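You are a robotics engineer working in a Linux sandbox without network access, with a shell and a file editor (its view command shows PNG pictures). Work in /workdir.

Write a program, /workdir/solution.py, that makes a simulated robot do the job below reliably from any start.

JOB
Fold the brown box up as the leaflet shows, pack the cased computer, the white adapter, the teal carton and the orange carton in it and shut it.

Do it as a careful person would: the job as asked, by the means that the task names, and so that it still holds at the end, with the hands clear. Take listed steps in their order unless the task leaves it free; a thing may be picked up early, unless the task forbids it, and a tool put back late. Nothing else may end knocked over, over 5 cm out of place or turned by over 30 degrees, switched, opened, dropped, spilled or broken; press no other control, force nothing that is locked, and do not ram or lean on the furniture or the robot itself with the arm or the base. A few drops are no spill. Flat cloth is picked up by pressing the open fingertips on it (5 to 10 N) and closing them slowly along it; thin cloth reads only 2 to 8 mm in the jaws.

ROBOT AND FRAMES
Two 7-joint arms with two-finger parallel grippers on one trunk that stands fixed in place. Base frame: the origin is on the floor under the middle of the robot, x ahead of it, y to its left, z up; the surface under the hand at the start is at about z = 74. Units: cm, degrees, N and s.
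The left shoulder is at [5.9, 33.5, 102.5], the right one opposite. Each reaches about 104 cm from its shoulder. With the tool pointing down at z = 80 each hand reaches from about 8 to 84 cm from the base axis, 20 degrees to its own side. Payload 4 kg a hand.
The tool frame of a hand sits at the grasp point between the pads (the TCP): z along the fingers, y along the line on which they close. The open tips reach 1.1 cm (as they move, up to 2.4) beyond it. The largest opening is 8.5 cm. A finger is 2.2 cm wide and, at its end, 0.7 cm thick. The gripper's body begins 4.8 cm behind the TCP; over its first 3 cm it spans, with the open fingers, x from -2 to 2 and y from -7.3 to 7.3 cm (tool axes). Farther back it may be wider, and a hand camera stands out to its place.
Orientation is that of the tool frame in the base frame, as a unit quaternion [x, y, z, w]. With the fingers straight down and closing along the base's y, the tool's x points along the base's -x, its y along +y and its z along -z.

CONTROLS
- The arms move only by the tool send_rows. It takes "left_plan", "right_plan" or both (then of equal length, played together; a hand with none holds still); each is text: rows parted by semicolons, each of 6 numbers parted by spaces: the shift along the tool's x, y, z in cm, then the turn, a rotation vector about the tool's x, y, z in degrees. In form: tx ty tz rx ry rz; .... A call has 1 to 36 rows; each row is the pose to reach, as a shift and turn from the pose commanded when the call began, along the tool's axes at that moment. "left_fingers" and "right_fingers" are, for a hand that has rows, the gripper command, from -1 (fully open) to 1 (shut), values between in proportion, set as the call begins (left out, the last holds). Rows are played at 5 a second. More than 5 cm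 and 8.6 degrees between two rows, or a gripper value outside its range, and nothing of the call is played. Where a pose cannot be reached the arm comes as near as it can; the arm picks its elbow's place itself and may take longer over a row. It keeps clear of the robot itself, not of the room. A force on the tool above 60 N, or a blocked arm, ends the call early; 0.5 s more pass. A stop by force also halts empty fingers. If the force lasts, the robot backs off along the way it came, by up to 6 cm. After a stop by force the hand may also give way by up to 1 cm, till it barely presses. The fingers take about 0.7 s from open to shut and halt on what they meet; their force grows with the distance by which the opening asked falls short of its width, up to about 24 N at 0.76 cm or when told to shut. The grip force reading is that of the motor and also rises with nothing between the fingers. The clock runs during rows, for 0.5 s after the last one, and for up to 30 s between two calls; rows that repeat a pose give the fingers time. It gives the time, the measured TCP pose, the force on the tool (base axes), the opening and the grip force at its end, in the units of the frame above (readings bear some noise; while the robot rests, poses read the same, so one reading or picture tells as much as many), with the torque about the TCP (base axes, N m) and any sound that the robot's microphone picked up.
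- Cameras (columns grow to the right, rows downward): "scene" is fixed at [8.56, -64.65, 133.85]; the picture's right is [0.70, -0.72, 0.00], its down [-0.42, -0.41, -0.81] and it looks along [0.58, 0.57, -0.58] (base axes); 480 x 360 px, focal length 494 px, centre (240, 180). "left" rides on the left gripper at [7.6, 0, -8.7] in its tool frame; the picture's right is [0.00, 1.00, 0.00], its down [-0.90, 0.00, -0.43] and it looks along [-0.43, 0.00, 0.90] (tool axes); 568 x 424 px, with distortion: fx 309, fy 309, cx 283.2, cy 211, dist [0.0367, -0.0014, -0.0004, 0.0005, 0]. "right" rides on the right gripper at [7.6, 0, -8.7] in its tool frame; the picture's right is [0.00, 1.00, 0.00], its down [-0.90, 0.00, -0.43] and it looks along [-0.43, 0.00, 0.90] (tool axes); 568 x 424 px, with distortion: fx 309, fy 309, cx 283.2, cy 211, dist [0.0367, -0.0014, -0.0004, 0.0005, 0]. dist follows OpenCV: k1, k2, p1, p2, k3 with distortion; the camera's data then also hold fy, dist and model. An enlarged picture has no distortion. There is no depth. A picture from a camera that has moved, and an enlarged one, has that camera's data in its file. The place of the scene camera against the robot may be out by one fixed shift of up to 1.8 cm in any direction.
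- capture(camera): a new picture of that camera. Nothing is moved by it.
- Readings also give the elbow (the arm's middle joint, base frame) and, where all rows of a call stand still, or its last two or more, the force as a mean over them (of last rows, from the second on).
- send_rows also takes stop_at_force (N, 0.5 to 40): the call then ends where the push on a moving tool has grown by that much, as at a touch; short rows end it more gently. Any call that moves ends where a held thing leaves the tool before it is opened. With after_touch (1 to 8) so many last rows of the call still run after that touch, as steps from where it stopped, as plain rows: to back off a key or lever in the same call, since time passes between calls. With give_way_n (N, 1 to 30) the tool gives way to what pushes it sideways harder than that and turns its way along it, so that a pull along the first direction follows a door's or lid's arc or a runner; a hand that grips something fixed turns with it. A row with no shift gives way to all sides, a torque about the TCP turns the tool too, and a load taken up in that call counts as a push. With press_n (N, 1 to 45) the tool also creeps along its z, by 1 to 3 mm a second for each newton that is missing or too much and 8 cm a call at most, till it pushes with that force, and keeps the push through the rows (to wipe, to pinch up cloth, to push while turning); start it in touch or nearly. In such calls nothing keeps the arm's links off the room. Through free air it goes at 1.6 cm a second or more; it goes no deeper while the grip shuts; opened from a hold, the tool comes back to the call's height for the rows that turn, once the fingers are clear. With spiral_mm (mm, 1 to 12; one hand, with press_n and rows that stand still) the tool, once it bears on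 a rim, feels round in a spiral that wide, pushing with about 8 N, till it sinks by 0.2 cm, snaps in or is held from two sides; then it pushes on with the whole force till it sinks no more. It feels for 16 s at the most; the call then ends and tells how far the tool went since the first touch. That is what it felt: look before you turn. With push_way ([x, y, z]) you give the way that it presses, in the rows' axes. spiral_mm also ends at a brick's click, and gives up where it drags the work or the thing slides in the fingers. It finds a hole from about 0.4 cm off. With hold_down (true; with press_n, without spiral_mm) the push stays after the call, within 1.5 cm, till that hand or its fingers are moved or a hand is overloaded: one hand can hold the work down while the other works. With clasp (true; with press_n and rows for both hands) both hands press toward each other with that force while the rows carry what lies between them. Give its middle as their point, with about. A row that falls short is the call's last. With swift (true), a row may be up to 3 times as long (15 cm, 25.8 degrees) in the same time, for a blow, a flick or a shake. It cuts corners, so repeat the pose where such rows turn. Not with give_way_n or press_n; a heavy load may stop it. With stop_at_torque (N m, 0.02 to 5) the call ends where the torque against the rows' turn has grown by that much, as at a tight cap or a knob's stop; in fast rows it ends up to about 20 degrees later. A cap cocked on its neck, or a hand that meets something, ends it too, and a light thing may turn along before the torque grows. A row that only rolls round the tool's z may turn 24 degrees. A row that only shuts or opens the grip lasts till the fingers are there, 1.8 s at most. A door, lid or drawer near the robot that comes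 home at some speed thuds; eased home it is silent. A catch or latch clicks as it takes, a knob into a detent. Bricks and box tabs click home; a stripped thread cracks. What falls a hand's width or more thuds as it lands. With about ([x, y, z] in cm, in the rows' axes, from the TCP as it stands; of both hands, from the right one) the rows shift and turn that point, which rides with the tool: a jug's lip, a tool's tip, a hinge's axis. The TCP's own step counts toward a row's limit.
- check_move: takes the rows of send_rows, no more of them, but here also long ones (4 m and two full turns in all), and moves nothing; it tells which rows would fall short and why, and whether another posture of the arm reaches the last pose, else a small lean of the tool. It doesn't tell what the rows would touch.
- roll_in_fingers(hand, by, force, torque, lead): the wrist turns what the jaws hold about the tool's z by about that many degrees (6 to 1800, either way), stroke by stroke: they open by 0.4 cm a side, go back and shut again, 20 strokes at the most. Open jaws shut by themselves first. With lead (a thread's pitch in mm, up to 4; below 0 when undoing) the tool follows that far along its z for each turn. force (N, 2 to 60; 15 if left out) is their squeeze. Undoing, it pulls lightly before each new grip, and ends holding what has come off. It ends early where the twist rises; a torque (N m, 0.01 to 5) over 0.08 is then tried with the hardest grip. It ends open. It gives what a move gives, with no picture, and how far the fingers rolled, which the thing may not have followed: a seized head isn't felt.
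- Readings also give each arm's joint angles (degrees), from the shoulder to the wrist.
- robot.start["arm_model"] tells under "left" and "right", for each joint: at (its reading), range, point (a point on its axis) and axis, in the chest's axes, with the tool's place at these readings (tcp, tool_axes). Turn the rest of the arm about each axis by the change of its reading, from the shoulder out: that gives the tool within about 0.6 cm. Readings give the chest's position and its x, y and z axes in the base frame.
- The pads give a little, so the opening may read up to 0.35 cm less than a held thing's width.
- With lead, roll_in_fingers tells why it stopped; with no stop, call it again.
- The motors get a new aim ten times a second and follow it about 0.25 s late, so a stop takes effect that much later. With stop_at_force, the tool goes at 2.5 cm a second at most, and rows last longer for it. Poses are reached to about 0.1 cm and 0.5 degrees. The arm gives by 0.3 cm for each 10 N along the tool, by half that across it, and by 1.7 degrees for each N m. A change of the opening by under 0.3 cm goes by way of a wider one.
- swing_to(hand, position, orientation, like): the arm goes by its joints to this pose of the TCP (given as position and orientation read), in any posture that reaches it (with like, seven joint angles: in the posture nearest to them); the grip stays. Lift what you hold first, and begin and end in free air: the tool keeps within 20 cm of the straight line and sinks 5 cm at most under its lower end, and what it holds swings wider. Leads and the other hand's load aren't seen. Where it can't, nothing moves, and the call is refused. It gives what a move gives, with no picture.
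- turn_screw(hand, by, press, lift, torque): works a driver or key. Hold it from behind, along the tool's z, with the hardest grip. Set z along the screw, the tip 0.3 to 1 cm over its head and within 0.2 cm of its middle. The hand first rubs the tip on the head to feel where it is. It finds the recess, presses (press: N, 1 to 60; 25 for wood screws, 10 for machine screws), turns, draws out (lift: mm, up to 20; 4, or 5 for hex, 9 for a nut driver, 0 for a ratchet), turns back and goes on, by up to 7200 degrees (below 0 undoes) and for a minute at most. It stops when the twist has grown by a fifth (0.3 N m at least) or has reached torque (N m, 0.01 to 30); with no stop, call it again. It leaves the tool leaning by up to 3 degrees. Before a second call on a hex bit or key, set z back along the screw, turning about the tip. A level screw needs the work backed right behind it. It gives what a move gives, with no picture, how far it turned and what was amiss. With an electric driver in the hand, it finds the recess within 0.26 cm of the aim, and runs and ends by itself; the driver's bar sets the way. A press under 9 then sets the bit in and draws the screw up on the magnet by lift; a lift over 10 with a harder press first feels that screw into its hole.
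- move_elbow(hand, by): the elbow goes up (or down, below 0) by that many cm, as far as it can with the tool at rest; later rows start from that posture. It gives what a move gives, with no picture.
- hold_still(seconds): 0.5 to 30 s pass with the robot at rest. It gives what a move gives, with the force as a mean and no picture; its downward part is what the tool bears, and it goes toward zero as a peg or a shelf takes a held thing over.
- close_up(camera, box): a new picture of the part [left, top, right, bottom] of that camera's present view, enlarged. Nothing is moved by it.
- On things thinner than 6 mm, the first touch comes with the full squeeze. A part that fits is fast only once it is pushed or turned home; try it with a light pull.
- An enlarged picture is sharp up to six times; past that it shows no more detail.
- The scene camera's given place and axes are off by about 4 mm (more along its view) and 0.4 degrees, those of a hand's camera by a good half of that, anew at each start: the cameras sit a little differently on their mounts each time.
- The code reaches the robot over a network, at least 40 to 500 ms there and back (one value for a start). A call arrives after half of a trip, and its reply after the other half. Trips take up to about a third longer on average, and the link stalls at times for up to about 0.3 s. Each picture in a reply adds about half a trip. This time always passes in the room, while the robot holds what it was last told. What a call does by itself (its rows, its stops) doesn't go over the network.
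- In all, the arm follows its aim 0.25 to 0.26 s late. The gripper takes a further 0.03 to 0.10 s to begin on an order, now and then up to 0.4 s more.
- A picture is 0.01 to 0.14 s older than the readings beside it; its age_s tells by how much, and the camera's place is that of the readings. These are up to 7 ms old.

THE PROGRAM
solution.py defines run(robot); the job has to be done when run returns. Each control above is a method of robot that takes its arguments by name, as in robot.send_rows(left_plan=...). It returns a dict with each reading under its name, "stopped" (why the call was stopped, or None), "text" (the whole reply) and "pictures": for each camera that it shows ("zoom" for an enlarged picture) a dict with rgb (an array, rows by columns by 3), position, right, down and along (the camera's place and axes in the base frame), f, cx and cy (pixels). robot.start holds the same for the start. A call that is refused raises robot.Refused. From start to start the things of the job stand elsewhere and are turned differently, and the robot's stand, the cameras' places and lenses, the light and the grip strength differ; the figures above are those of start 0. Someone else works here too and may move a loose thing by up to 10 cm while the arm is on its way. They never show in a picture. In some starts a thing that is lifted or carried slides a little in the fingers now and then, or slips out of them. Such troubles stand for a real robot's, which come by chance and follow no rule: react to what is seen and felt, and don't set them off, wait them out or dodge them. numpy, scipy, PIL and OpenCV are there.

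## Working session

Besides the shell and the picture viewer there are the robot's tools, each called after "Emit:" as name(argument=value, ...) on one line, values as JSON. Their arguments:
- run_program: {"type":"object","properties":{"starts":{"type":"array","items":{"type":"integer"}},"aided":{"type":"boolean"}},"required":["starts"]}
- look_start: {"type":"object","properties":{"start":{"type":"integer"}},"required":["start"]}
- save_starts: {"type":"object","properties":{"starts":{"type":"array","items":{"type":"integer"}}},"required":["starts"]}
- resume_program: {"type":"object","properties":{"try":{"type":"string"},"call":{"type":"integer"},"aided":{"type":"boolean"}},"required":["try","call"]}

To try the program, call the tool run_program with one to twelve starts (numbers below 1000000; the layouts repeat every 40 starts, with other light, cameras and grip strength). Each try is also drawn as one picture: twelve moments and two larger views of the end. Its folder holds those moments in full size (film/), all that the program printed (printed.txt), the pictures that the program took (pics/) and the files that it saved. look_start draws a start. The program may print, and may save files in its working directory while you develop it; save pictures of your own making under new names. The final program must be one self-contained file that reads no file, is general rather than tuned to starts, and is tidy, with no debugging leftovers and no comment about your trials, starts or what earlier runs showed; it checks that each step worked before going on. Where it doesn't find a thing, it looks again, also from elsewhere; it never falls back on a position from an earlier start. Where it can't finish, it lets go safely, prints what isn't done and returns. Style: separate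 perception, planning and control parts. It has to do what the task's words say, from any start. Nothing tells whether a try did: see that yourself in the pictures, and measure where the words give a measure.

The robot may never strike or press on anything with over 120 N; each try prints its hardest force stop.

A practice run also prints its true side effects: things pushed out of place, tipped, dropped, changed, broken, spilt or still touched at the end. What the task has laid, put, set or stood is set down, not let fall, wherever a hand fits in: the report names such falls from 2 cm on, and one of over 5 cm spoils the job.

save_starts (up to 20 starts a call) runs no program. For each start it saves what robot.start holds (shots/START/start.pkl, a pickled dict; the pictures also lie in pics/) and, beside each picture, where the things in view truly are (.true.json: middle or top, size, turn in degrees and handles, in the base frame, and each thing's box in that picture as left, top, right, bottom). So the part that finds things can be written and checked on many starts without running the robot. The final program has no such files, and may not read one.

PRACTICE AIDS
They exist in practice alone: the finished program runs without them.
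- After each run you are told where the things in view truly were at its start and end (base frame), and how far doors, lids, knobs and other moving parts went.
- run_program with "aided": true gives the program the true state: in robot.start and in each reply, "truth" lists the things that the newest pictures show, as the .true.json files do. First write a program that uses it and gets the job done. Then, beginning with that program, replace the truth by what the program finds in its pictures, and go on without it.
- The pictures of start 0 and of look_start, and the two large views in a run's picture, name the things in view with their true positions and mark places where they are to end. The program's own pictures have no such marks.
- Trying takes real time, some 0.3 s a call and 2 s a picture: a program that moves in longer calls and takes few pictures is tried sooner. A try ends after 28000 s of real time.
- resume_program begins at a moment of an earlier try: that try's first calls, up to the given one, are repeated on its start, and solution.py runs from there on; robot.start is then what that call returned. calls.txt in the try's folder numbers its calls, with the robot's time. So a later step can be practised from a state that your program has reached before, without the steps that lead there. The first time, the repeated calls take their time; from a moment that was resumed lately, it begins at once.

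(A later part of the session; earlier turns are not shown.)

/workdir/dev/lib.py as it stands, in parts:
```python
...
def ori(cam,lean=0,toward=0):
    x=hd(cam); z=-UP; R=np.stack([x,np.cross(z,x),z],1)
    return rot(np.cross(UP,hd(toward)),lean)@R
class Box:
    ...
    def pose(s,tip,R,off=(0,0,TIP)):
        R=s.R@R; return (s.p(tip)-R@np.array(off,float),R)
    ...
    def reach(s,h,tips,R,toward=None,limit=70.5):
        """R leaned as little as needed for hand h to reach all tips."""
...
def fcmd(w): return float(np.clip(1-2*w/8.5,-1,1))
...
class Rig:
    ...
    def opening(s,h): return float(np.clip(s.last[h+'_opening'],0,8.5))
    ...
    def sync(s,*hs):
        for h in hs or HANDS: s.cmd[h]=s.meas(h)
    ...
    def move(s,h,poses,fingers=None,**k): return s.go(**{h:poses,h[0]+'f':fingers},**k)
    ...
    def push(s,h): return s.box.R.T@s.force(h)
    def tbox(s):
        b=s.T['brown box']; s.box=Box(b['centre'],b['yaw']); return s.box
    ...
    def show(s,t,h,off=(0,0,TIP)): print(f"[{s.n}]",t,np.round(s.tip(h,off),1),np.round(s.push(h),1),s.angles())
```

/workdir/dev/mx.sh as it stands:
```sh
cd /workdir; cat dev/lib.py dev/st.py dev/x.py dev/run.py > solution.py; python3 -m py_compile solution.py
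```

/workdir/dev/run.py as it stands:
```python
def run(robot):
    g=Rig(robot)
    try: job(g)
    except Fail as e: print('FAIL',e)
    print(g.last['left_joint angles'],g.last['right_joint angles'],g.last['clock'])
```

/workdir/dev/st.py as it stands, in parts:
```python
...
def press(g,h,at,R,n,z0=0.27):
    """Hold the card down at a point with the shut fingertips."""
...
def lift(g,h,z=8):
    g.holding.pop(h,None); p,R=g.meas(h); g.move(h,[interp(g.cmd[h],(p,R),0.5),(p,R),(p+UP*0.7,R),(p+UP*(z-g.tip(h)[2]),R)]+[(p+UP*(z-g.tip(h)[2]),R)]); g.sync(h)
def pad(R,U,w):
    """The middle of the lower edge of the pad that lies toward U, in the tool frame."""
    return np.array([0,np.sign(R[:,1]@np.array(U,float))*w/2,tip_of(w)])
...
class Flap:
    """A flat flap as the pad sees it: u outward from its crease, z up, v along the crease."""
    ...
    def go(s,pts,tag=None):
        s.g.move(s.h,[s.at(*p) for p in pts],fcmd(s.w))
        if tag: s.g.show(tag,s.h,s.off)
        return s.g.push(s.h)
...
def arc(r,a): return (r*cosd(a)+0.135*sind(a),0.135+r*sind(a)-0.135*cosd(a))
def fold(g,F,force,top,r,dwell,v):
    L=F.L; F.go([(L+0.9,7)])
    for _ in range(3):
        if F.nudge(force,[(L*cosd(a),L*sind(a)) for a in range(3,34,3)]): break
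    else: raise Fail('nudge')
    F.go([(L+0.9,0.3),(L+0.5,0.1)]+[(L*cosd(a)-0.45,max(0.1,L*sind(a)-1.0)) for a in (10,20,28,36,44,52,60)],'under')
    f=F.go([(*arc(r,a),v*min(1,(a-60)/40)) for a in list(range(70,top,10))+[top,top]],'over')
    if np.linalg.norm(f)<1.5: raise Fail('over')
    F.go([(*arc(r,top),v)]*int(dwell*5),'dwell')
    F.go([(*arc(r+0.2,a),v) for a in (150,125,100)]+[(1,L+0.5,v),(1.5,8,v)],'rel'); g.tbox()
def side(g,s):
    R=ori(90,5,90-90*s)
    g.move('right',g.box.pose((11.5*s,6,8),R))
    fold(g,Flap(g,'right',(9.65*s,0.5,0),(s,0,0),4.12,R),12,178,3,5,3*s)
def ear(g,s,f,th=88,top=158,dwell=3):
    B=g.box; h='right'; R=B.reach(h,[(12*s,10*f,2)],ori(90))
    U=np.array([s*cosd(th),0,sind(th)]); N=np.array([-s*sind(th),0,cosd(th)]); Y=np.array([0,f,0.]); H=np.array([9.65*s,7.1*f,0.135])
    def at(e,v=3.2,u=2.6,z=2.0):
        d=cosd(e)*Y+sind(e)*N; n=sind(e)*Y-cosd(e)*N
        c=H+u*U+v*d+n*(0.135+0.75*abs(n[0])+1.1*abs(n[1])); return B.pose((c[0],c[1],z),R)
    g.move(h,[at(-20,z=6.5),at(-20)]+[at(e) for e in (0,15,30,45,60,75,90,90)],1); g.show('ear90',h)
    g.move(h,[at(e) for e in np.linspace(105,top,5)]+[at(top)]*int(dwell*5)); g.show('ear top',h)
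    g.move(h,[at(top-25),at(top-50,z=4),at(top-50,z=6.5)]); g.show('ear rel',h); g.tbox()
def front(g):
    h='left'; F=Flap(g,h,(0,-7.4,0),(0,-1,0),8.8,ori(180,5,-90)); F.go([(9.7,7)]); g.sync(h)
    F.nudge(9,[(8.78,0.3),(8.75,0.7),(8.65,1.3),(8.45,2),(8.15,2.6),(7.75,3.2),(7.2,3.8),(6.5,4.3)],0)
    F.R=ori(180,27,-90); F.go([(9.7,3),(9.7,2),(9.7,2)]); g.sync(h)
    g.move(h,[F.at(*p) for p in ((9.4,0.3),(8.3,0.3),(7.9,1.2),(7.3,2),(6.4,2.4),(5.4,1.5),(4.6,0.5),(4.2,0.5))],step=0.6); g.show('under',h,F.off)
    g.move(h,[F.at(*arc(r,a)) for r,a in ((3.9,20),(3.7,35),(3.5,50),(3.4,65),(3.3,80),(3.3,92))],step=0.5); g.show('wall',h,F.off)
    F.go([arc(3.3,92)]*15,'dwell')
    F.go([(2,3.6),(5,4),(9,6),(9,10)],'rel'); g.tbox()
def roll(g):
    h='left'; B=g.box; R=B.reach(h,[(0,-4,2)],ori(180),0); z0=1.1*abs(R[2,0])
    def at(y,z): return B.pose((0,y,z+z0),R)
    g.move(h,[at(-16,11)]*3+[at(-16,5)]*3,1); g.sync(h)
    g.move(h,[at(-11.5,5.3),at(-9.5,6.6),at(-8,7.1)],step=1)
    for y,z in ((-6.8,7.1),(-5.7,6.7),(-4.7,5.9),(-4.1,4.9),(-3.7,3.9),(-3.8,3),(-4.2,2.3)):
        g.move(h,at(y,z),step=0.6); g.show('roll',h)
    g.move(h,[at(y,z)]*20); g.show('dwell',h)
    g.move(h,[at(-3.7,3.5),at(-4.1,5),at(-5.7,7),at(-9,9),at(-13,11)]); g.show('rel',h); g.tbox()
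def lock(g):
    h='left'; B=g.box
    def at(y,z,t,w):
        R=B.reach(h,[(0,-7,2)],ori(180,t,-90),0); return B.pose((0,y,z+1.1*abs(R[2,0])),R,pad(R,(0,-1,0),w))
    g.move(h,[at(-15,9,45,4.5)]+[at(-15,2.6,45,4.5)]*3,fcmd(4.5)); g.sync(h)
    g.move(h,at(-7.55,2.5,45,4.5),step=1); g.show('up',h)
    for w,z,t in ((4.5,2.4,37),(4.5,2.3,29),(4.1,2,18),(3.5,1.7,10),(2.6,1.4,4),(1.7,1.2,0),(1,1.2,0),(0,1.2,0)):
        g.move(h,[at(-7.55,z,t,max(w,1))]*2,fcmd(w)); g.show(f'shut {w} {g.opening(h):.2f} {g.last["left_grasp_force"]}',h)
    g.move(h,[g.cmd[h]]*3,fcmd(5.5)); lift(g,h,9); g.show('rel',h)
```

Emit:
resume_program(try="runs/020_start27", call=11, aided=true)

```text
start 27: the program ran to its end; ended at 121 s after 37 calls; force stops 1, the hardest at 60 N; side effects: kit box inner is still touched; kit box right front ear is still touched; picture: runs/028_start27/film.png
truly, at the start (base frame, cm): brown box middle [50.8, -18.1, 74.1], turned 177.0 degrees; cased computer middle [45.3, 10.6, 75.3], turned 16.0 degrees; brown box inside top [50.8, -18.3, 74.3], turned 177.0 degrees; white adapter middle [73.0, 17.8, 75.2], turned 124.0 degrees; teal carton middle [61.2, 8.2, 75.2], turned 102.0 degrees; orange carton middle [51.7, 2.2, 75.1], turned 65.0 degrees; brown box back wall middle [50.3, -27.6, 74.1], turned to -0.0 degrees (shut 90.0, open 0.0); brown box right back ear middle [38.6, -26.9, 74.1], turned to 0.0 degrees (shut 90.0, open 0.0); brown box lid middle [49.8, -36.5, 74.1], turned to 0.0 degrees (shut 90.0, open 0.0); brown box right side middle [39.1, -17.5, 74.1], turned to 0.0 degrees (shut 90.0, open 0.0); brown box right lid wing middle [39.0, -36.2, 74.1], turned to 0.0 degrees (shut 90.0, open 0.0); brown box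 left back ear middle [62.0, -28.2, 74.1], turned to 0.0 degrees (shut 90.0, open 0.0); brown box left side middle [62.5, -18.8, 74.1], turned to 0.0 degrees (shut 90.0, open 0.0); brown box left lid wing middle [60.5, -37.4, 74.1], turned to 0.0 degrees (shut 90.0, open 0.0); brown box front wall middle [51.4, -8.7, 74.1], turned to -0.0 degrees (shut 90.0, open 0.0); brown box lid flap middle [49.3, -45.0, 74.1], turned to 0.0 degrees (shut 90.0, open 0.0)
truly, at the end (base frame, cm): brown box middle [47.3, -22.4, 74.2], turned -177.0 degrees; cased computer middle [45.3, 10.6, 75.3], turned 16.0 degrees; brown box inside top [47.4, -22.5, 74.3], turned -177.0 degrees; white adapter middle [73.0, 17.8, 75.2], turned 124.0 degrees; teal carton middle [61.2, 8.2, 75.2], turned 102.0 degrees; orange carton middle [51.7, 2.2, 75.1], turned 65.0 degrees; brown box inner wall middle [46.7, -8.2, 74.1], turned to 0.1 degrees (shut 90.0, open 0.0); brown box wall top middle [46.8, -10.5, 74.1], turned to -0.1 degrees (shut 90.0, open 0.0); brown box right front ear middle [35.3, -13.8, 75.8], turned to -37.8 degrees (shut 90.0, open 0.0); brown box front wall middle [46.9, -12.9, 74.2], turned to 0.3 degrees (shut 90.0, open 0.0); brown box right side middle [37.3, -22.9, 76.2], turned to 78.6 degrees (shut 90.0, open 0.0); brown box left front ear middle [57.3, -12.3, 76.1], turned to -13.8 degrees (shut 90.0, open 0.0); brown box left side middle [57.1, -21.9, 76.2], turned to 85.6 degrees (shut 90.0, open 0.0); brown box right back ear middle [35.9, -31.4, 75.9], turned to -52.7 degrees (shut 90.0, open 0.0); brown box back wall middle [47.8, -31.8, 74.2], turned to -0.4 degrees (shut 90.0, open 0.0); brown box left back ear middle [58.0, -31.2, 76.2], turned to -10.2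 degrees (shut 90.0, open 0.0)
truly, parts that move: brown box back wall turns from 90 (shut) to 0 (open) degrees: -0 at the start, -0.4 to 1.5 on the way, -0.4 at the end; brown box right back ear turns from 90 (shut) to 0 (open) degrees: 0 at the start, -95.8 to 0 on the way, -52.7 at the end; brown box lid turns from 90 (shut) to 0 (open) degrees: 0 at the start, -0.2 to 0 on the way, -0.1 at the end; brown box right side turns from 90 (shut) to 0 (open) degrees: 0 at the start, 0 to 160 on the way, 78.6 at the end; brown box right lid wing turns from 90 (shut) to 0 (open) degrees: 0 at the start, 0 to 0.1 on the way, 0.1 at the end; brown box left back ear turns from 90 (shut) to 0 (open) degrees: 0 at the start, -33 to 0.1 on the way, -10.2 at the end; brown box left side turns from 90 (shut) to 0 (open) degrees: 0 at the start, 0 to 147.8 on the way, 85.6 at the end; brown box left lid wing turns from 90 (shut) to 0 (open) degrees: 0 at the start, 0 to 0.2 on the way, 0.1 at the end
-0.3] [ 8.1 -0.3 -0. ] box[46.2, -23.7, 74.1] 179.0 t0
[4] push [13.3  0.7 -0.2] [10.4  0.6 -0.7] box[46.4, -23.7, 74.1] 180.0 t0
[5] nudge [12.6  0.6  2.1] [8.5 1.2 0.6] RS36 box[46.5, -23.7, 74.1] 180.0 t0
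[6] rel [14.3  0.4  2.1] [ 0.4 -0.7  0. ] RS13
[7] under [11.2  0.4  2.5] [ 6.5 -1.   3.5] RS61
[8] over [7.  3.3 1.4] [13.3 -1.3 26.2] RS149 RFE-32 RBE-32 box[46.6, -23.8, 74.1] -180.0 t0
[9] dwell [6.7 3.3 0.9] [ 8.9 -2.  16.9] RS160 RFE-77 RBE-77
[10] rel [10.8  3.4  8. ] [-0.1  0.1 -0.7] RS93 RFE-42 RBE-42
[14] push [-13.6   0.4   0. ] [-6.6 -0.1  0.6] box[46.5, -23.7, 74.1] -180.0 t0
[15] push [-13.2   0.6   0. ] [-9.9  0.5  0.1] box[46.2, -23.7, 74.1] 180.0 t0
[16] push [-13.1   0.6   0. ] [-10.5   0.9   0.1] box[46.1, -23.7, 74.1] 180.0 t0
[17] nudge [-11.7   0.4   2.1] [0.  0.  0.4] LS6 box[46.0, -23.7, 74.1] 179.0 t0
[18] rel [-14.2   0.5   2.1] [ 1.2 -0.1  1.3] 
[19] push [-13.    0.4   0. ] [-7.5 -1.   0.9] 
[20] push [-12.9   0.4   0.1] [-11.6  -0.7   1.2] box[45.9, -23.7, 74.1] 179.0 t0
[21] nudge [-12.    0.5   2.3] [-7.9 -1.3  2. ] LS42
[22] rel [-14.    0.5   2.1] [-0.3  0.1  0.6] LS17
[23] under [-10.9   0.4   2.6] [-4.7 -0.7 -0.7] LS62
[24] over [-7.   3.4  1.5] [-6.4 -0.7 17.4] LS143 LFE-16 LBE-16 box[45.8, -23.8, 74.1] 179.0 t0
[25] dwell [-6.9  3.4  1.3] [-5.3 -0.5 15.2] LS148 LFE-33 LBE-33
[26] rel [-10.6   3.5   7.7] [ 0.5 -0.5 -0.8] LS86 LFE-14 LBE-14
[30] hold [ -0.3 -13.6   0.9] [ 1.9 -2.2 16.3] box[45.6, -23.5, 74.2] 179.0 t0
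[31] ear90 [-7.4  9.7  3.5] [ 0.6 18.1 31.2] LS98 LBE-12 box[43.7, -23.0, 74.1] 171.0 t0
[32] ear top [-7.6  4.7  1.8] [-1.  -0.   0.4] LS109 LBE-10 box[43.6, -23.0, 74.1] 171.0 t0
[33] ear rel [-6.4  7.5  6.3] [-0.3 -0.7  0.4] LS86 box[43.1, -23.2, 74.2] 169.0 t0
[34] ear90 [ 9.3 10.   2.3] [19.9 20.4 21.3] RS54 RFE-40 RBE-53 FW-5 WT2 IW2 box[45.9, -23.1, 74.3] 179.0 t1
[35] ear top [9.5 6.1 2.5] [19.8 18.5 26. ] RS59 RFE-59 RBE-96 BW2 box[46.1, -22.1, 74.3] 178.0 t1
[36] ear rel [6.2 7.4 6.3] [-0.7  0.4  0.4] RS81 RFE-42 RBE-53 FW-0 WT0 IW0 box[47.2, -22.3, 74.2] -178.0 t0
  STOP 37 stopped in row 6 (right hand): the force on the tool passed its limit at 60 N (the readings are from after the stop); the commanded pose is now the measured one
FAIL stopped in row 6 (right hand): the force on the tool passed its limit at 60 N (the readings are from after the stop); the commanded pose is now the measured one
[10.9, 54.7, -33.1, 100.1, -7.1, 13.9, -109.9] [24.9, 31.0, -12.9, 122.2, 14.3, 28.5, -136.8] 120.6
```

```bash
cd /workdir; sed -i 's/12,178,3,5,3\*s)/12,140,3,5,3*s)/; s/for a in (150,125,100)/for a in (125,100)/' dev/st.py
cat > dev/x.py <<'EOF'
def job(g):
    g.tbox(); g.holding['left']=g.cmd['left']
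    side(g,1)
    F=Flap(g,'right',(9.65,0.5,0),(1,0,0),4.12,ori(90,5,0))
    def ang_(t): print(t,g.T['brown box right side']['now'],np.round(g.push('right'),1),g.last['clock'])
    for n,top in ((1,140),(6,140),(1,145)):
        F.go([(2.5,8,3),(2.5,3.2,3)]+[(*arc(3,a),3) for a in (80,100,120,130,top,top)]); ang_('over')
        for _ in range(n): F.go([(*arc(3,top),3)]*35); ang_('  dwell')
        F.go([(*arc(3.2,a),3) for a in (125,100)]+[(1,4.6,3),(1.5,8,3)]); ang_('rel')
    F.go([(1.5,8,3)]*35); ang_('later'); g.show('','right')
EOF
sh dev/mx.sh
```

```text
(no output)
```

Emit:
resume_program(try="runs/020_start27", call=11, aided=true)

```text
start 27: the program ran to its end; ended at 141 s after 26 calls; force stops 0; side effects: kit box is still touched; picture: runs/029_start27/film.png
truly, at the start (base frame, cm): brown box middle [50.8, -18.1, 74.1], turned 177.0 degrees; cased computer middle [45.3, 10.6, 75.3], turned 16.0 degrees; brown box inside top [50.8, -18.3, 74.3], turned 177.0 degrees; white adapter middle [73.0, 17.8, 75.2], turned 124.0 degrees; teal carton middle [61.2, 8.2, 75.2], turned 102.0 degrees; orange carton middle [51.7, 2.2, 75.1], turned 65.0 degrees; brown box back wall middle [50.3, -27.6, 74.1], turned to -0.0 degrees (shut 90.0, open 0.0); brown box right back ear middle [38.6, -26.9, 74.1], turned to 0.0 degrees (shut 90.0, open 0.0); brown box lid middle [49.8, -36.5, 74.1], turned to 0.0 degrees (shut 90.0, open 0.0); brown box right side middle [39.1, -17.5, 74.1], turned to 0.0 degrees (shut 90.0, open 0.0); brown box right lid wing middle [39.0, -36.2, 74.1], turned to 0.0 degrees (shut 90.0, open 0.0); brown box left back ear middle [62.0, -28.2, 74.1], turned to 0.0 degrees (shut 90.0, open 0.0); brown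 box left side middle [62.5, -18.8, 74.1], turned to 0.0 degrees (shut 90.0, open 0.0); brown box left lid wing middle [60.5, -37.4, 74.1], turned to 0.0 degrees (shut 90.0, open 0.0); brown box front wall middle [51.4, -8.7, 74.1], turned to -0.0 degrees (shut 90.0, open 0.0); brown box lid flap middle [49.3, -45.0, 74.1], turned to 0.0 degrees (shut 90.0, open 0.0)
truly, at the end (base frame, cm): brown box middle [46.7, -23.7, 74.1], turned -179.0 degrees; brown box inside top [46.7, -23.9, 74.3], turned -179.0 degrees; white adapter middle [73.0, 17.8, 75.2], turned 124.0 degrees; orange carton middle [51.7, 2.2, 75.1], turned 65.0 degrees; brown box front wall middle [46.5, -14.2, 74.2], turned to 0.1 degrees (shut 90.0, open 0.0); brown box right side middle [36.8, -23.9, 76.2], turned to 83.2 degrees (shut 90.0, open 0.0); brown box wall top middle [46.5, -11.9, 74.2], turned to 0.0 degrees (shut 90.0, open 0.0); brown box right back ear middle [36.9, -33.3, 76.2], turned to -0.5 degrees (shut 90.0, open 0.0); brown box inner wall middle [46.4, -9.5, 74.2], turned to 0.0 degrees (shut 90.0, open 0.0); brown box right front ear middle [36.6, -14.3, 76.2], turned to -0.4 degrees (shut 90.0, open 0.0); brown box left side middle [58.4, -23.5, 74.2], turned to 0.1 degrees (shut 90.0, open 0.0); brown box back wall middle [46.8, -33.2, 74.1], turned to 0.1 degrees (shut 90.0, open 0.0); brown box left front ear middle [58.2, -13.9, 74.2], turned to 0.1 degrees (shut 90.0, open 0.0); brown box left back ear middle [58.5, -32.9, 74.2], turned to 0.2 degrees (shut 90.0, open 0.0); brown box right lid wing middle [36.3, -42.6, 74.2], turned to 0.1 degrees (shut 90.0, open 0.0); brown box lid middle [47.0, -42.1, 74.2], turned to -0.1 degrees (shut 90.0, open 0.0)
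truly, parts that move: brown box back wall turns from 90 (shut) to 0 (open) degrees: -0 at the start, -0 to 0.1 on the way, 0.1 at the end; brown box right back ear turns from 90 (shut) to 0 (open) degrees: 0 at the start, -11.4 to 0.2 on the way, -0.5 at the end; brown box lid turns from 90 (shut) to 0 (open) degrees: 0 at the start, -0.1 to 0 on the way, -0.1 at the end; brown box right side turns from 90 (shut) to 0 (open) degrees: 0 at the start, 0 to 139.8 on the way, 83.2 at the end; brown box right lid wing turns from 90 (shut) to 0 (open) degrees: 0 at the start, 0 to 0.1 on the way, 0.1 at the end; brown box left back ear turns from 90 (shut) to 0 (open) degrees: 0 at the start, 0 to 0.2 on the way, 0.2 at the end; brown box left side turns from 90 (shut) to 0 (open) degrees: 0 at the start, 0 to 0.1 on the way, 0.1 at the end; brown box left lid wing turns from 90 (shut) to 0 (open) degrees: 0 at the start, 0 to 0 on the way, 0 at the end
[3] push [13.6  0.5 -0.2] [ 8.4 -1.6  1. ] box[46.2, -23.7, 74.1] 179.0 t0
[4] push [13.3  0.6 -0.2] [9.6 0.6 0.6] box[46.5, -23.7, 74.1] 180.0 t0
[5] push [13.1  0.6 -0.3] [11.4  0.6  1. ] box[46.6, -23.7, 74.1] -180.0 t0
[6] nudge [12.5  0.6  2.1] [10.3  1.2  1.3] RS35
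[7] rel [14.   0.5  2.1] [-0.   1.   0.1] RS12
[8] under [11.   0.4  2.5] [ 6.4 -0.2  2.9] RS61
[9] over [6.9 3.4 2.2] [ 2.8 -2.1  4.3] RS134 box[46.7, -23.7, 74.1] -179.0 t0
[10] dwell [6.9 3.4 2.2] [ 1.9 -1.7  4. ] 
[11] rel [10.6  3.6  7.9] [0.5 0.5 0.5] RS78
over 135.7 [4.  1.2 4. ] 63.3
  dwell 136.3 [4.3 1.2 4.4] 70.9
rel 81.0 [-0.7 -0.8 -0.2] 72.4
over 136.0 [ 4.8 -1.1  5.6] 74.8
  dwell 136.4 [ 3.8 -1.7  4.9] 82.4
  dwell 136.4 [ 3.7 -1.6  4.8] 90.1
  dwell 136.4 [ 3.7 -1.4  4.8] 97.7
  dwell 136.4 [ 3.5 -1.3  4.8] 105.3
  dwell 136.4 [ 3.7 -1.4  4.8] 113.0
  dwell 136.5 [ 3.6 -1.3  4.9] 120.6
rel 81.3 [0.6 0.4 0.4] 122.2
over 138.3 [ 6.1 -0.5  6.8] 124.6
  dwell 139.8 [ 5.8 -1.2  6.4] 132.2
rel 83.2 [ 0.2 -0.3  0.3] 133.7
later 83.2 [ 0.  -0.1  0. ] 141.3
[26]  [6.7 3.5 7. ] [ 0.  -0.1  0. ] RS83
[27.3, 58.8, -27.5, 84.3, -6.9, 17.7, -120.2] [-3.1, 23.6, -16.3, 127.1, 16.1, 26.2, -115.0] 141.3
```

```bash
cd /workdir; sed -i 's/12,140,3,5,3\*s)/12,146,3,13,3*s)/; s/def ear(g,s,f,th=88,top=158,dwell=3)/def ear(g,s,f,th=80,top=148,dwell=3)/' dev/st.py
cat >> dev/st.py <<'EOF'
def upright(g,s):
    h='right'; B=g.box; R=B.reach(h,[(12.5*s,3,2.8)],ori(90))
    g.move(h,[B.pose((x*s,3,z),R) for x,z in ((12.5,6.5),(12.5,2.8),(11,2.8))+((10.1,2.8),)*5+((11,2.8),(12,3),(12,6.5))]); g.show('upright',h)
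EOF
cat > dev/x.py <<'EOF'
def job(g):
    g.tbox(); g.holding['left']=g.cmd['left']
    RL=g.box.reach('left',[(0,-2,0)],ori(-90,32,-90))
    side(g,1)
    g.move('right',[g.box.pose((x,y,8),ori(90)) for x,y in ((8,6),(-8,6))])
    side(g,-1)
    lift(g,'left'); press(g,'left',(0,-14),RL,18)
    for s in (-1,1): ear(g,s,1); ear(g,s,-1); upright(g,s)
    lift(g,'left'); RR=ori(90,30,90)
    g.go(left=g.box.pose((0,-15,9),ori(180,10,-60)),right=g.box.pose((0,4,8),RR))
    press(g,'right',(0,2),RR,25)
    front(g); lift(g,'right',2); press(g,'right',(0,4.5),RR,20); roll(g); lock(g); lift(g,'right')
EOF
sh dev/mx.sh
```

```text
(no output)
```

Emit:
resume_program(try="runs/020_start27", call=11, aided=true)

```text
start 27: the program ran to its end; ended at 237 s after 89 calls; force stops 0; side effects: none; picture: runs/030_start27/film.png
truly, at the start (base frame, cm): brown box middle [50.8, -18.1, 74.1], turned 177.0 degrees; cased computer middle [45.3, 10.6, 75.3], turned 16.0 degrees; brown box inside top [50.8, -18.3, 74.3], turned 177.0 degrees; white adapter middle [73.0, 17.8, 75.2], turned 124.0 degrees; teal carton middle [61.2, 8.2, 75.2], turned 102.0 degrees; orange carton middle [51.7, 2.2, 75.1], turned 65.0 degrees; brown box back wall middle [50.3, -27.6, 74.1], turned to -0.0 degrees (shut 90.0, open 0.0); brown box right back ear middle [38.6, -26.9, 74.1], turned to 0.0 degrees (shut 90.0, open 0.0); brown box lid middle [49.8, -36.5, 74.1], turned to 0.0 degrees (shut 90.0, open 0.0); brown box right side middle [39.1, -17.5, 74.1], turned to 0.0 degrees (shut 90.0, open 0.0); brown box right lid wing middle [39.0, -36.2, 74.1], turned to 0.0 degrees (shut 90.0, open 0.0); brown box left back ear middle [62.0, -28.2, 74.1], turned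 to 0.0 degrees (shut 90.0, open 0.0); brown box left side middle [62.5, -18.8, 74.1], turned to 0.0 degrees (shut 90.0, open 0.0); brown box left lid wing middle [60.5, -37.4, 74.1], turned to 0.0 degrees (shut 90.0, open 0.0); brown box front wall middle [51.4, -8.7, 74.1], turned to -0.0 degrees (shut 90.0, open 0.0); brown box lid flap middle [49.3, -45.0, 74.1], turned to 0.0 degrees (shut 90.0, open 0.0)
truly, at the end (base frame, cm): brown box middle [45.9, -23.5, 74.1], turned 179.0 degrees; cased computer middle [45.3, 10.6, 75.3], turned 16.0 degrees; brown box inside top [45.9, -23.7, 74.3], turned 179.0 degrees; white adapter middle [73.0, 17.8, 75.2], turned 124.0 degrees; teal carton middle [61.2, 8.2, 75.2], turned 102.0 degrees; orange carton middle [51.7, 2.2, 75.1], turned 65.0 degrees; brown box inner wall middle [46.0, -14.9, 80.2], turned to 23.3 degrees (shut 90.0, open 0.0); brown box wall top middle [46.0, -14.1, 78.0], turned to 33.4 degrees (shut 90.0, open 0.0); brown box front wall middle [46.0, -15.1, 75.9], turned to 59.1 degrees (shut 90.0, open 0.0); brown box back wall middle [45.8, -33.0, 74.2], turned to 0.1 degrees (shut 90.0, open 0.0); brown box left back ear middle [53.5, -31.0, 76.5], turned to 84.2 degrees (shut 90.0, open 0.0); brown box right back ear middle [38.1, -31.0, 76.5], turned to 79.2 degrees (shut 90.0, open 0.0); brown box left front ear middle [53.5, -16.4, 76.6], turned to 87.2 degrees (shut 90.0, open 0.0); brown box right front ear middle [38.6, -16.3, 76.5], turned to 88.5 degrees (shut 90.0, open 0.0); brown box left side middle [55.9, -23.7, 76.2], turned to 80.4 degrees (shut 90.0, open 0.0); brown box right side middle [36.0, -23.4, 76.2], turned to 82.2 degrees (shut 90.0, open 0.0)
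truly, parts that move: brown box back wall turns from 90 (shut) to 0 (open) degrees: -0 at the start, -0.3 to 0.2 on the way, 0.1 at the end; brown box right back ear turns from 90 (shut) to 0 (open) degrees: 0 at the start, -6.9 to 141.3 on the way, 79.2 at the end; brown box lid turns from 90 (shut) to 0 (open) degrees: 0 at the start, -0.1 to 0.1 on the way, -0.1 at the end; brown box right side turns from 90 (shut) to 0 (open) degrees: 0 at the start, 0 to 137.6 on the way, 82.2 at the end; brown box right lid wing turns from 90 (shut) to 0 (open) degrees: 0 at the start, 0 to 0.1 on the way, 0.1 at the end; brown box left back ear turns from 90 (shut) to 0 (open) degrees: 0 at the start, -1.2 to 149.7 on the way, 84.2 at the end; brown box left side turns from 90 (shut) to 0 (open) degrees: 0 at the start, 0 to 134.8 on the way, 80.4 at the end; brown box left lid wing turns from 90 (shut) to 0 (open) degrees: 0 at the start, 0 to 0.2 on the way, 0.1 at the end
] [-0.2  0.9  1. ] RS89 RBE87
[41] ear top [7.2 5.1 1.9] [-0.3  0.3  0.4] RS78 RBE141
[42] ear rel [6.7 8.1 6.3] [ 0.6 -0.2 -0.6] RBE80
[43] ear90 [ 6.9 -8.4  1.9] [-0.8 -1.2  0.7] RS91 RFE88
[44] ear top [ 7.2 -5.1  1.9] [-0.5 -0.2  0.3] RS77 RFE147
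[45] ear rel [ 6.7 -8.   6.5] [ 0.3  0.3 -0.1] RFE83
[46] upright [12.   3.   6.5] [-0.2 -0.9  0.1] RS82 box[45.8, -23.4, 74.2] 180.0 t0
[51] hold [0.4 1.9 0.8] [ 2.   1.6 25. ] box[45.8, -23.4, 74.1] 180.0 t0
[53] push [  0.1 -16.1   0.1] [-0.  -5.   1.8] 
[54] push [  0.1 -16.    0.1] [  2.2 -10.8   2.3] 
[55] nudge [  0.1 -12.9   4.4] [-0.   0.7  0.9] WT9
[56] rel [ -0.  -17.    4.4] [-0.2  0.6  0.2] 
[58] under [ -0.1 -12.    0.4] [ 2.  -9.1  3.9] FW7 WT35 IW16
[59] wall [-0.1 -7.5  3.4] [-1.  -4.3  0.8] RFE89 LFE89 FW88 WT16 IW4 box[45.9, -23.5, 74.1] 179.0 t0
[60] dwell [-0.1 -7.4  3.4] [-0.3 -4.   1.9] FW90
[61] rel [ -0.1 -16.4   9.8] [-1.8 -0.8  0.8] RFE83 LFE85 FW48
[65] hold [-0.1  4.5  0.9] [ 0.5  0.5 19.9] RS81
[68] roll [ 0.1 -6.8  7.1] [ 0.1 -1.4  0.6] RFE93 LFE93 FW91 WT22 IW6
[69] roll [ 0.1 -5.9  6.6] [-0.5 -3.3  1.5] RFE106 LFE105 FW93 WT31 IW10
[70] roll [ 0.1 -4.9  5.9] [ 0.3 -4.9  3. ] RS78 LS74 RFE144 LFE128 FW98 WT40 IW13
[71] roll [ 0.1 -4.1  5.2] [ 0.3 -3.3  3.9] RS74 LS71 RFE147 LFE137 FW101 WT53
[72] roll [ 0.1 -4.   5. ] [ 4.3 -9.9 15.9] RS72 LFE141 FW102
[73] roll [ 0.1 -3.9  4.9] [  6.  -14.1  27.6] LS73 RFE145 LFE143 WT54
[74] roll [ 0.1 -3.9  4.8] [  7.6 -10.   33.8] LFE145
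[75] dwell [ 0.  -3.9  4.7] [ 6.3 -9.3 33.4] RS74 LS74 RFE150 LFE150 WT59
[76] rel [  0.2 -13.1  10.7] [-0.1 -0.2 -0.6] LS73 RFE88 LFE87 FW59 WT32 IW4
[78] up [-0.  -6.   4.2] [ 1.6 -3.   1.7] RFE111 LFE111 FW95 WT47 IW7
[79] shut 4.5 4.64 1.5 [-0.  -5.7  4.1] [ 0.4 -3.4  6.2] LS75 RFE116 LFE115 WT52 IW12
[80] shut 4.5 4.77 4.2 [-0.1 -5.3  4. ] [ 1.4 -2.  10.3] RS76 RFE118 LFE117 WT54 IW14
[81] shut 4.1 4.45 13.6 [-0.  -5.2  4.1] [ 4.2 -3.7 20.9] LS77 LFE119 IW18
[82] shut 3.5 3.99 25.8 [-0.1 -5.3  4.1] [ 5.9 -6.4 27.5] RS78 WT44 IW40
[83] shut 2.6 3.50 27.0 [-0.1 -5.5  4.2] [ 6.4 -4.7 34.5] LS79 WT37 IW51
[84] shut 1.7 2.03 20.9 [-0.1 -5.7  4.7] [ 6.5 -4.9 43.8] RS80 RFE120 WT43 IW45
[85] shut 1 1.20 18.7 [-0.1 -5.9  4.8] [ 3.7  0.1 43.1] LS81 RFE122 LFE121 WT54 IW32
[86] shut 0 0.00 28.6 [-0.2 -6.   4.7] [ 5.2 -1.9 42.9] RS82 FW94 WT65 IW19
[88] rel [-0.2 -6.   9.1] [ 0.3 -0.1  0.8] RFE88 LFE87 FW59 WT33 IW23
[40.1, 57.1, -27.8, 55.4, 24.0, 70.5, -62.9] [-41.3, 40.5, -36.9, 111.0, -9.9, 40.2, -72.6] 236.5
```

```bash
cd /workdir; cat >> dev/st.py <<'EOF'
def clamp(g):
    h='right'; B=g.box; R=ori(90,25,90)
    def at(x,z): return B.pose((x,-0.5,z),R)
    g.move(h,[at(10.1,7)]*3,fcmd(3.5)); g.sync(h); g.move(h,[at(10.1,1.3),at(9.65,1.3)])
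    g.move(h,[at(9.65,1.3)]*3,1); g.holding[h]=g.cmd[h]; g.show(f'clamp {g.opening(h)}',h)
def unclamp(g):
    g.holding.pop('right'); g.move('right',[g.cmd['right']]*2,fcmd(3)); lift(g,'right')
EOF
python3 - <<'EOF'
s=open('/workdir/dev/st.py').read()
s=s.replace("def at(y,z): return B.pose((0,y,z+z0),R)\n","def at(y,z): return B.pose((2,y,z+z0),R)\n")
s=s.replace("for y,z in ((-6.8,7.1),(-5.7,6.7),(-4.7,5.9),(-4.1,4.9),(-3.7,3.9),(-3.8,3),(-4.2,2.3)):","for y,z in ((-6.4,7.5),(-5.3,7),(-4.6,6),(-4.2,4.9),(-4.1,3.9),(-4.2,3),(-4.5,2.3)):")
s=s.replace("at(-9.5,6.6),at(-8,7.1)]","at(-9.5,6.8),at(-8,7.5)]")
s=s.replace("return B.pose((0,y,z+1.1*abs(R[2,0])),R,pad(R,(0,-1,0),w))","return B.pose((1,y,z+1.1*abs(R[2,0])),R,pad(R,(0,-1,0),w))")
open('/workdir/dev/st.py','w').write(s)
EOF
cat > dev/x.py <<'EOF'
def job(g):
    g.tbox(); clamp(g); roll(g); lock(g); unclamp(g)
EOF
sh dev/mx.sh; sed -n '71,75p' runs/030_start27/calls.txt
```

```text
71 187.8 s send_rows
72 189.2 s send_rows
73 190.8 s send_rows
74 193.2 s send_rows
75 194.4 s send_rows
```

Emit:
resume_program(try="runs/030_start27", call=73, aided=true)

```text
start 27: the program ran to its end; ended at 239 s after 29 calls; force stops 0; side effects: none; picture: runs/031_start27/film.png
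truly, at the start (base frame, cm): brown box middle [50.8, -18.1, 74.1], turned 177.0 degrees; cased computer middle [45.3, 10.6, 75.3], turned 16.0 degrees; brown box inside top [50.8, -18.3, 74.3], turned 177.0 degrees; white adapter middle [73.0, 17.8, 75.2], turned 124.0 degrees; teal carton middle [61.2, 8.2, 75.2], turned 102.0 degrees; orange carton middle [51.7, 2.2, 75.1], turned 65.0 degrees; brown box back wall middle [50.3, -27.6, 74.1], turned to -0.0 degrees (shut 90.0, open 0.0); brown box right back ear middle [38.6, -26.9, 74.1], turned to 0.0 degrees (shut 90.0, open 0.0); brown box lid middle [49.8, -36.5, 74.1], turned to 0.0 degrees (shut 90.0, open 0.0); brown box right side middle [39.1, -17.5, 74.1], turned to 0.0 degrees (shut 90.0, open 0.0); brown box right lid wing middle [39.0, -36.2, 74.1], turned to 0.0 degrees (shut 90.0, open 0.0); brown box left back ear middle [62.0, -28.2, 74.1], turned to 0.0 degrees (shut 90.0, open 0.0); brown box left side middle [62.5, -18.8, 74.1], turned to 0.0 degrees (shut 90.0, open 0.0); brown box left lid wing middle [60.5, -37.4, 74.1], turned to 0.0 degrees (shut 90.0, open 0.0); brown box front wall middle [51.4, -8.7, 74.1], turned to -0.0 degrees (shut 90.0, open 0.0); brown box lid flap middle [49.3, -45.0, 74.1], turned to 0.0 degrees (shut 90.0, open 0.0)
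truly, at the end (base frame, cm): brown box middle [45.9, -23.5, 74.1], turned 179.0 degrees; cased computer middle [45.3, 10.6, 75.3], turned 16.0 degrees; brown box inside top [45.9, -23.7, 74.3], turned 179.0 degrees; white adapter middle [73.0, 17.8, 75.2], turned 124.0 degrees; teal carton middle [61.2, 8.2, 75.2], turned 102.0 degrees; orange carton middle [51.7, 2.2, 75.1], turned 65.0 degrees; brown box inner wall middle [46.0, -15.4, 79.2], turned to 37.7 degrees (shut 90.0, open 0.0); brown box right side middle [35.9, -23.4, 76.2], turned to 82.2 degrees (shut 90.0, open 0.0); brown box wall top middle [46.0, -13.7, 77.7], turned to 53.9 degrees (shut 90.0, open 0.0); brown box front wall middle [46.0, -14.8, 75.8], turned to 52.1 degrees (shut 90.0, open 0.0); brown box right back ear middle [38.1, -30.9, 76.5], turned to 79.2 degrees (shut 90.0, open 0.0); brown box right front ear middle [38.6, -16.0, 76.5], turned to 82.9 degrees (shut 90.0, open 0.0); brown box left front ear middle [53.4, -16.3, 76.6], turned to 85.2 degrees (shut 90.0, open 0.0); brown box left side middle [55.9, -23.7, 76.2], turned to 80.4 degrees (shut 90.0, open 0.0); brown box back wall middle [45.7, -33.0, 74.2], turned to 0.0 degrees (shut 90.0, open 0.0); brown box left back ear middle [53.5, -30.9, 76.5], turned to 84.1 degrees (shut 90.0, open 0.0)
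truly, parts that move: brown box back wall turns from 90 (shut) to 0 (open) degrees: -0 at the start, -0.3 to 0.2 on the way, 0 at the end; brown box right back ear turns from 90 (shut) to 0 (open) degrees: 0 at the start, -6.9 to 141.3 on the way, 79.2 at the end; brown box lid turns from 90 (shut) to 0 (open) degrees: 0 at the start, -0.1 to 0.1 on the way, -0 at the end; brown box right side turns from 90 (shut) to 0 (open) degrees: 0 at the start, 0 to 137.6 on the way, 82.2 at the end; brown box right lid wing turns from 90 (shut) to 0 (open) degrees: 0 at the start, 0 to 0.1 on the way, 0.1 at the end; brown box left back ear turns from 90 (shut) to 0 (open) degrees: 0 at the start, -1.2 to 149.7 on the way, 84.1 at the end; brown box left side turns from 90 (shut) to 0 (open) degrees: 0 at the start, 0 to 134.8 on the way, 80.4 at the end; brown box left lid wing turns from 90 (shut) to 0 (open) degrees: 0 at the start, 0 to 0.2 on the way, 0.1 at the end
[3] clamp 0.28 [ 9.8 -0.5  1.5] [-0.  -0.1  0. ] RS90 LS80 RFE87 LFE85 RBE79 LBE84 FW48 WT16 IW4 box[45.7, -23.5, 74.2] 179.0 t0
[6] roll [ 2.2 -6.4  7.5] [ 0.5 -1.2 -0.1] RFE90 LFE93 FW91 WT22 IW6 box[45.7, -23.6, 74.2] 179.0 t0
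[7] roll [ 2.1 -5.3  7. ] [-0.3 -2.9  1.2] LFE94 WT33 IW11 box[45.8, -23.7, 74.2] 178.0 t0
[8] roll [ 2.1 -4.6  6.1] [ 0.4 -3.2  3.3] RFE96 LFE98 WT47 IW14 box[45.8, -23.8, 74.1] 178.0 t0
[9] roll [ 2.1 -4.2  5.2] [ 0.9 -2.4  5.6] LS82 RFE106 LFE101 WT61 IW17
[10] roll [ 2.1 -4.   4.6] [ 2.4 -4.7 10.6] LS84 WT66 IW25
  HAND GAP 11 0.9
[11] roll [ 2.  -4.   3.9] [ 1.2 -1.7 11.9] RFE101 LFE99 WT60 IW50
  HAND GAP 12 0.8
[12] roll [ 2.1 -4.2  2.7] [1.2 2.2 4.2] LS89 RFE90 LFE93 WT88 IW45 box[45.7, -23.6, 74.1] 179.0 t0
  HAND GAP 13 0.8
[13] dwell [ 2.1 -4.3  2.6] [0.7 1.  4.2] LFE90 FW88 WT92 IW42
  HAND GAP 14 0.9
[14] rel [  2.2 -13.1  10.8] [-0.1 -0.  -0.8] LS80 RFE87 LFE85 FW52 WT51 IW22 box[45.7, -23.6, 74.2] 179.0 t0
[16] up [ 1.1 -6.   4. ] [-0.3 -2.5  1.2] RFE89 LFE87 FW80 WT58 IW24 box[45.7, -23.8, 74.2] 178.0 t0
[17] shut 4.5 4.53 0.4 [ 1.1 -5.7  3.7] [-0.6 -1.2  0.9] LFE94 FW85 IW29 box[45.7, -23.7, 74.2] 179.0 t0
[18] shut 4.5 4.53 0.7 [ 1.1 -5.5  3.3] [ 0.  -1.2  1.8] LS83 LFE98 FW88 WT62 IW32 box[45.7, -23.6, 74.2] 179.0 t0
[19] shut 4.1 4.12 1.4 [ 1.1 -5.6  2.6] [ 0.1 -0.4  1.4] LS87 LFE91 WT79 IW34
  STOP 20 stopped in row 2 (left hand): the held thing left the tool; the commanded pose is now the measured one
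[21] shut 3.5 3.62 0.7 [ 1.  -5.8  2.1] [-0.6 -1.4  2.7] LS89 WT89 IW37 box[45.8, -23.6, 74.1] 179.0 t0
[22] shut 2.6 2.69 2.7 [ 0.9 -6.2  1.8] [-0.1 -1.4  5.1] LFE90 WT96 IW48 box[45.9, -23.7, 74.1] 179.0 t0
[23] shut 1.7 2.00 14.8 [ 0.8 -6.6  1.7] [-0.3 -2.2  8.8] IW61
[24] shut 1 1.83 34.5 [ 0.9 -6.6  1.7] [-0.2  0.4  7.7] WT91 IW69 box[45.9, -23.6, 74.1] 179.0 t0
[25] shut 0 1.83 34.2 [ 0.9 -6.7  1.7] [0.1 0.6 6.9] 
[27] rel [ 0.9 -6.7  9.1] [ 0.7 -0.3  0. ] LS80 RFE87 LFE85 FW52 WT54 IW38 box[45.9, -23.5, 74.1] 179.0 t0
[40.1, 55.6, -27.9, 58.6, 23.6, 69.5, -63.7] [-37.9, 30.5, -39.9, 130.2, -13.4, 26.6, -76.8] 238.6
```

```bash
cd /workdir; python3 - <<'EOF'
s=open('/workdir/dev/st.py').read()
s=s.replace("((4.5,2.4,37),(4.5,2.3,29),(4.1,2,18),(3.5,1.7,10),(2.6,1.4,4),(1.7,1.2,0),(1,1.2,0),(0,1.2,0))","((4.5,2.3,29),(4.1,2,18),(3.6,1.5,9),(3.2,0.6,0),(2.4,0.55,0),(1.7,0.55,0),(1,0.55,0),(0,0.55,0))")
s=s.replace("g.move(h,[g.cmd[h]]*3,fcmd(5.5)); lift","g.move(h,[g.cmd[h]]*3,fcmd(3)); g.show('open',h); g.move(h,[g.cmd[h]]*3,fcmd(5.5)); lift")
open('/workdir/dev/st.py','w').write(s)
EOF
cat > dev/x.py <<'EOF'
def job(g):
    g.tbox(); g.holding['right']=g.cmd['right']; lock(g); unclamp(g)
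EOF
sh dev/mx.sh; sed -n '86,88p' runs/031_start27/calls.txt
```

```text
86 212.9 s send_rows
87 214.5 s send_rows
88 217.9 s send_rows
```

Emit:
resume_program(try="runs/031_start27", call=87, aided=true)

```text
start 27: the program ran to its end; ended at 243 s after 18 calls; force stops 0; side effects: none; picture: runs/032_start27/film.png
truly, at the start (base frame, cm): brown box middle [50.8, -18.1, 74.1], turned 177.0 degrees; cased computer middle [45.3, 10.6, 75.3], turned 16.0 degrees; brown box inside top [50.8, -18.3, 74.3], turned 177.0 degrees; white adapter middle [73.0, 17.8, 75.2], turned 124.0 degrees; teal carton middle [61.2, 8.2, 75.2], turned 102.0 degrees; orange carton middle [51.7, 2.2, 75.1], turned 65.0 degrees; brown box back wall middle [50.3, -27.6, 74.1], turned to -0.0 degrees (shut 90.0, open 0.0); brown box right back ear middle [38.6, -26.9, 74.1], turned to 0.0 degrees (shut 90.0, open 0.0); brown box lid middle [49.8, -36.5, 74.1], turned to 0.0 degrees (shut 90.0, open 0.0); brown box right side middle [39.1, -17.5, 74.1], turned to 0.0 degrees (shut 90.0, open 0.0); brown box right lid wing middle [39.0, -36.2, 74.1], turned to 0.0 degrees (shut 90.0, open 0.0); brown box left back ear middle [62.0, -28.2, 74.1], turned to 0.0 degrees (shut 90.0, open 0.0); brown box left side middle [62.5, -18.8, 74.1], turned to 0.0 degrees (shut 90.0, open 0.0); brown box left lid wing middle [60.5, -37.4, 74.1], turned to 0.0 degrees (shut 90.0, open 0.0); brown box front wall middle [51.4, -8.7, 74.1], turned to -0.0 degrees (shut 90.0, open 0.0); brown box lid flap middle [49.3, -45.0, 74.1], turned to 0.0 degrees (shut 90.0, open 0.0)
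truly, at the end (base frame, cm): brown box middle [45.8, -23.7, 74.2], turned 179.0 degrees; cased computer middle [45.3, 10.6, 75.3], turned 16.0 degrees; brown box inside top [45.8, -23.8, 74.3], turned 179.0 degrees; white adapter middle [73.0, 17.8, 75.2], turned 124.0 degrees; teal carton middle [61.2, 8.2, 75.2], turned 102.0 degrees; orange carton middle [51.7, 2.2, 75.1], turned 65.0 degrees; brown box wall top middle [45.9, -16.6, 78.3], turned to 78.0 degrees (shut 90.0, open 0.0); brown box right side middle [36.1, -23.5, 76.2], turned to 90.1 degrees (shut 90.0, open 0.0); brown box inner wall middle [45.9, -16.9, 76.4], turned to 100.8 degrees (shut 90.0, open 0.0); brown box front wall middle [45.9, -16.2, 76.2], turned to 89.4 degrees (shut 90.0, open 0.0); brown box right back ear middle [38.3, -31.0, 76.2], turned to 79.2 degrees (shut 90.0, open 0.0); brown box right front ear middle [38.8, -16.4, 76.2], turned to 89.5 degrees (shut 90.0, open 0.0); brown box left front ear middle [53.1, -16.7, 76.3], turned to 89.5 degrees (shut 90.0, open 0.0); brown box left side middle [55.5, -23.9, 76.2], turned to 88.3 degrees (shut 90.0, open 0.0); brown box back wall middle [45.6, -33.1, 74.2], turned to -0.1 degrees (shut 90.0, open 0.0); brown box left back ear middle [53.0, -31.1, 76.3], turned to 84.0 degrees (shut 90.0, open 0.0)
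truly, parts that move: brown box back wall turns from 90 (shut) to 0 (open) degrees: -0 at the start, -0.2 to 0.1 on the way, -0.1 at the end; brown box right back ear turns from 90 (shut) to 0 (open) degrees: 0 at the start, 0 to 79.3 on the way, 79.2 at the end; brown box lid turns from 90 (shut) to 0 (open) degrees: 0 at the start, -0.1 to 0 on the way, -0.1 at the end; brown box right side turns from 90 (shut) to 0 (open) degrees: 0 at the start, 0 to 90.5 on the way, 90.1 at the end; brown box right lid wing turns from 90 (shut) to 0 (open) degrees: 0 at the start, 0 to 0.1 on the way, 0.1 at the end; brown box left back ear turns from 90 (shut) to 0 (open) degrees: 0 at the start, 0 to 84.2 on the way, 84 at the end; brown box left side turns from 90 (shut) to 0 (open) degrees: 0 at the start, 0 to 90 on the way, 88.3 at the end; brown box left lid wing turns from 90 (shut) to 0 (open) degrees: 0 at the start, 0 to 0 on the way, 0 at the end
[2] up [ 1.  -5.9  4.1] [-0.  -3.  -0.1] RS90 LS80 RFE89 LFE87 RBE79 LBE84 FW80 WT57 IW24 box[45.7, -23.8, 74.2] 178.0 t0
[3] shut 4.5 4.52 0.6 [ 1.1 -5.4  3.3] [ 0.4 -1.6  1.9] LS83 LFE98 FW89 WT61 IW32 box[45.7, -23.7, 74.2] 179.0 t0
  STOP 4 stopped in row 3 (left hand): the held thing left the tool; the commanded pose is now the measured one
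[5] shut 4.1 4.04 1.2 [ 1.  -5.6  2.6] [ 1.7 -1.3  3.1] LS87 LFE90 FW86 WT79 IW35 box[45.8, -23.7, 74.2] 179.0 t0
  STOP 6 stopped in row 3 (left hand): the held thing left the tool; the commanded pose is now the measured one
[7] shut 3.6 3.55 4.1 [ 1.  -5.8  1.7] [ 0.8 -1.1  2.9] LS89 WT89 IW44 box[45.7, -23.6, 74.2] 179.0 t0
  STOP 8 stopped in row 3 (left hand): the held thing left the tool; the commanded pose is now the measured one
[9] shut 3.2 3.20 2.9 [ 0.8 -6.   0.6] [ 0.1 -0.8  4.4] FW89 WT97 IW47 box[45.8, -23.6, 74.2] 179.0 t0
[10] shut 2.4 2.29 2.4 [ 1.  -6.4  0.4] [0.1 0.2 0.9] WT90 IW71 box[45.7, -23.6, 74.2] 179.0 t0
[11] shut 1.7 1.90 10.9 [ 1.  -6.7  0.5] [0.9 3.5 1. ] WT81 IW85 box[45.8, -23.6, 74.2] 179.0 t0
[12] shut 1 1.14 12.0 [ 1.  -7.1  0.5] [-0.6  2.9  0.8] WT70 IW108 box[45.8, -23.5, 74.1] 179.0 t0
[13] shut 0 0.95 32.8 [ 0.9 -7.2  0.5] [1.3 2.3 2.6] IW109 box[45.8, -23.5, 74.2] 179.0 t0
[14] open [ 0.9 -7.2  0.5] [0.2 0.5 0.5] WT76 IW102 box[45.8, -23.7, 74.2] 179.0 t0
[16] rel [ 0.8 -7.3  8.9] [-0.2 -0.   0.7] 
[40.5, 55.6, -27.0, 58.7, 23.5, 70.0, -64.0] [-37.6, 30.4, -39.6, 130.3, -13.5, 26.6, -77.1] 242.6
```

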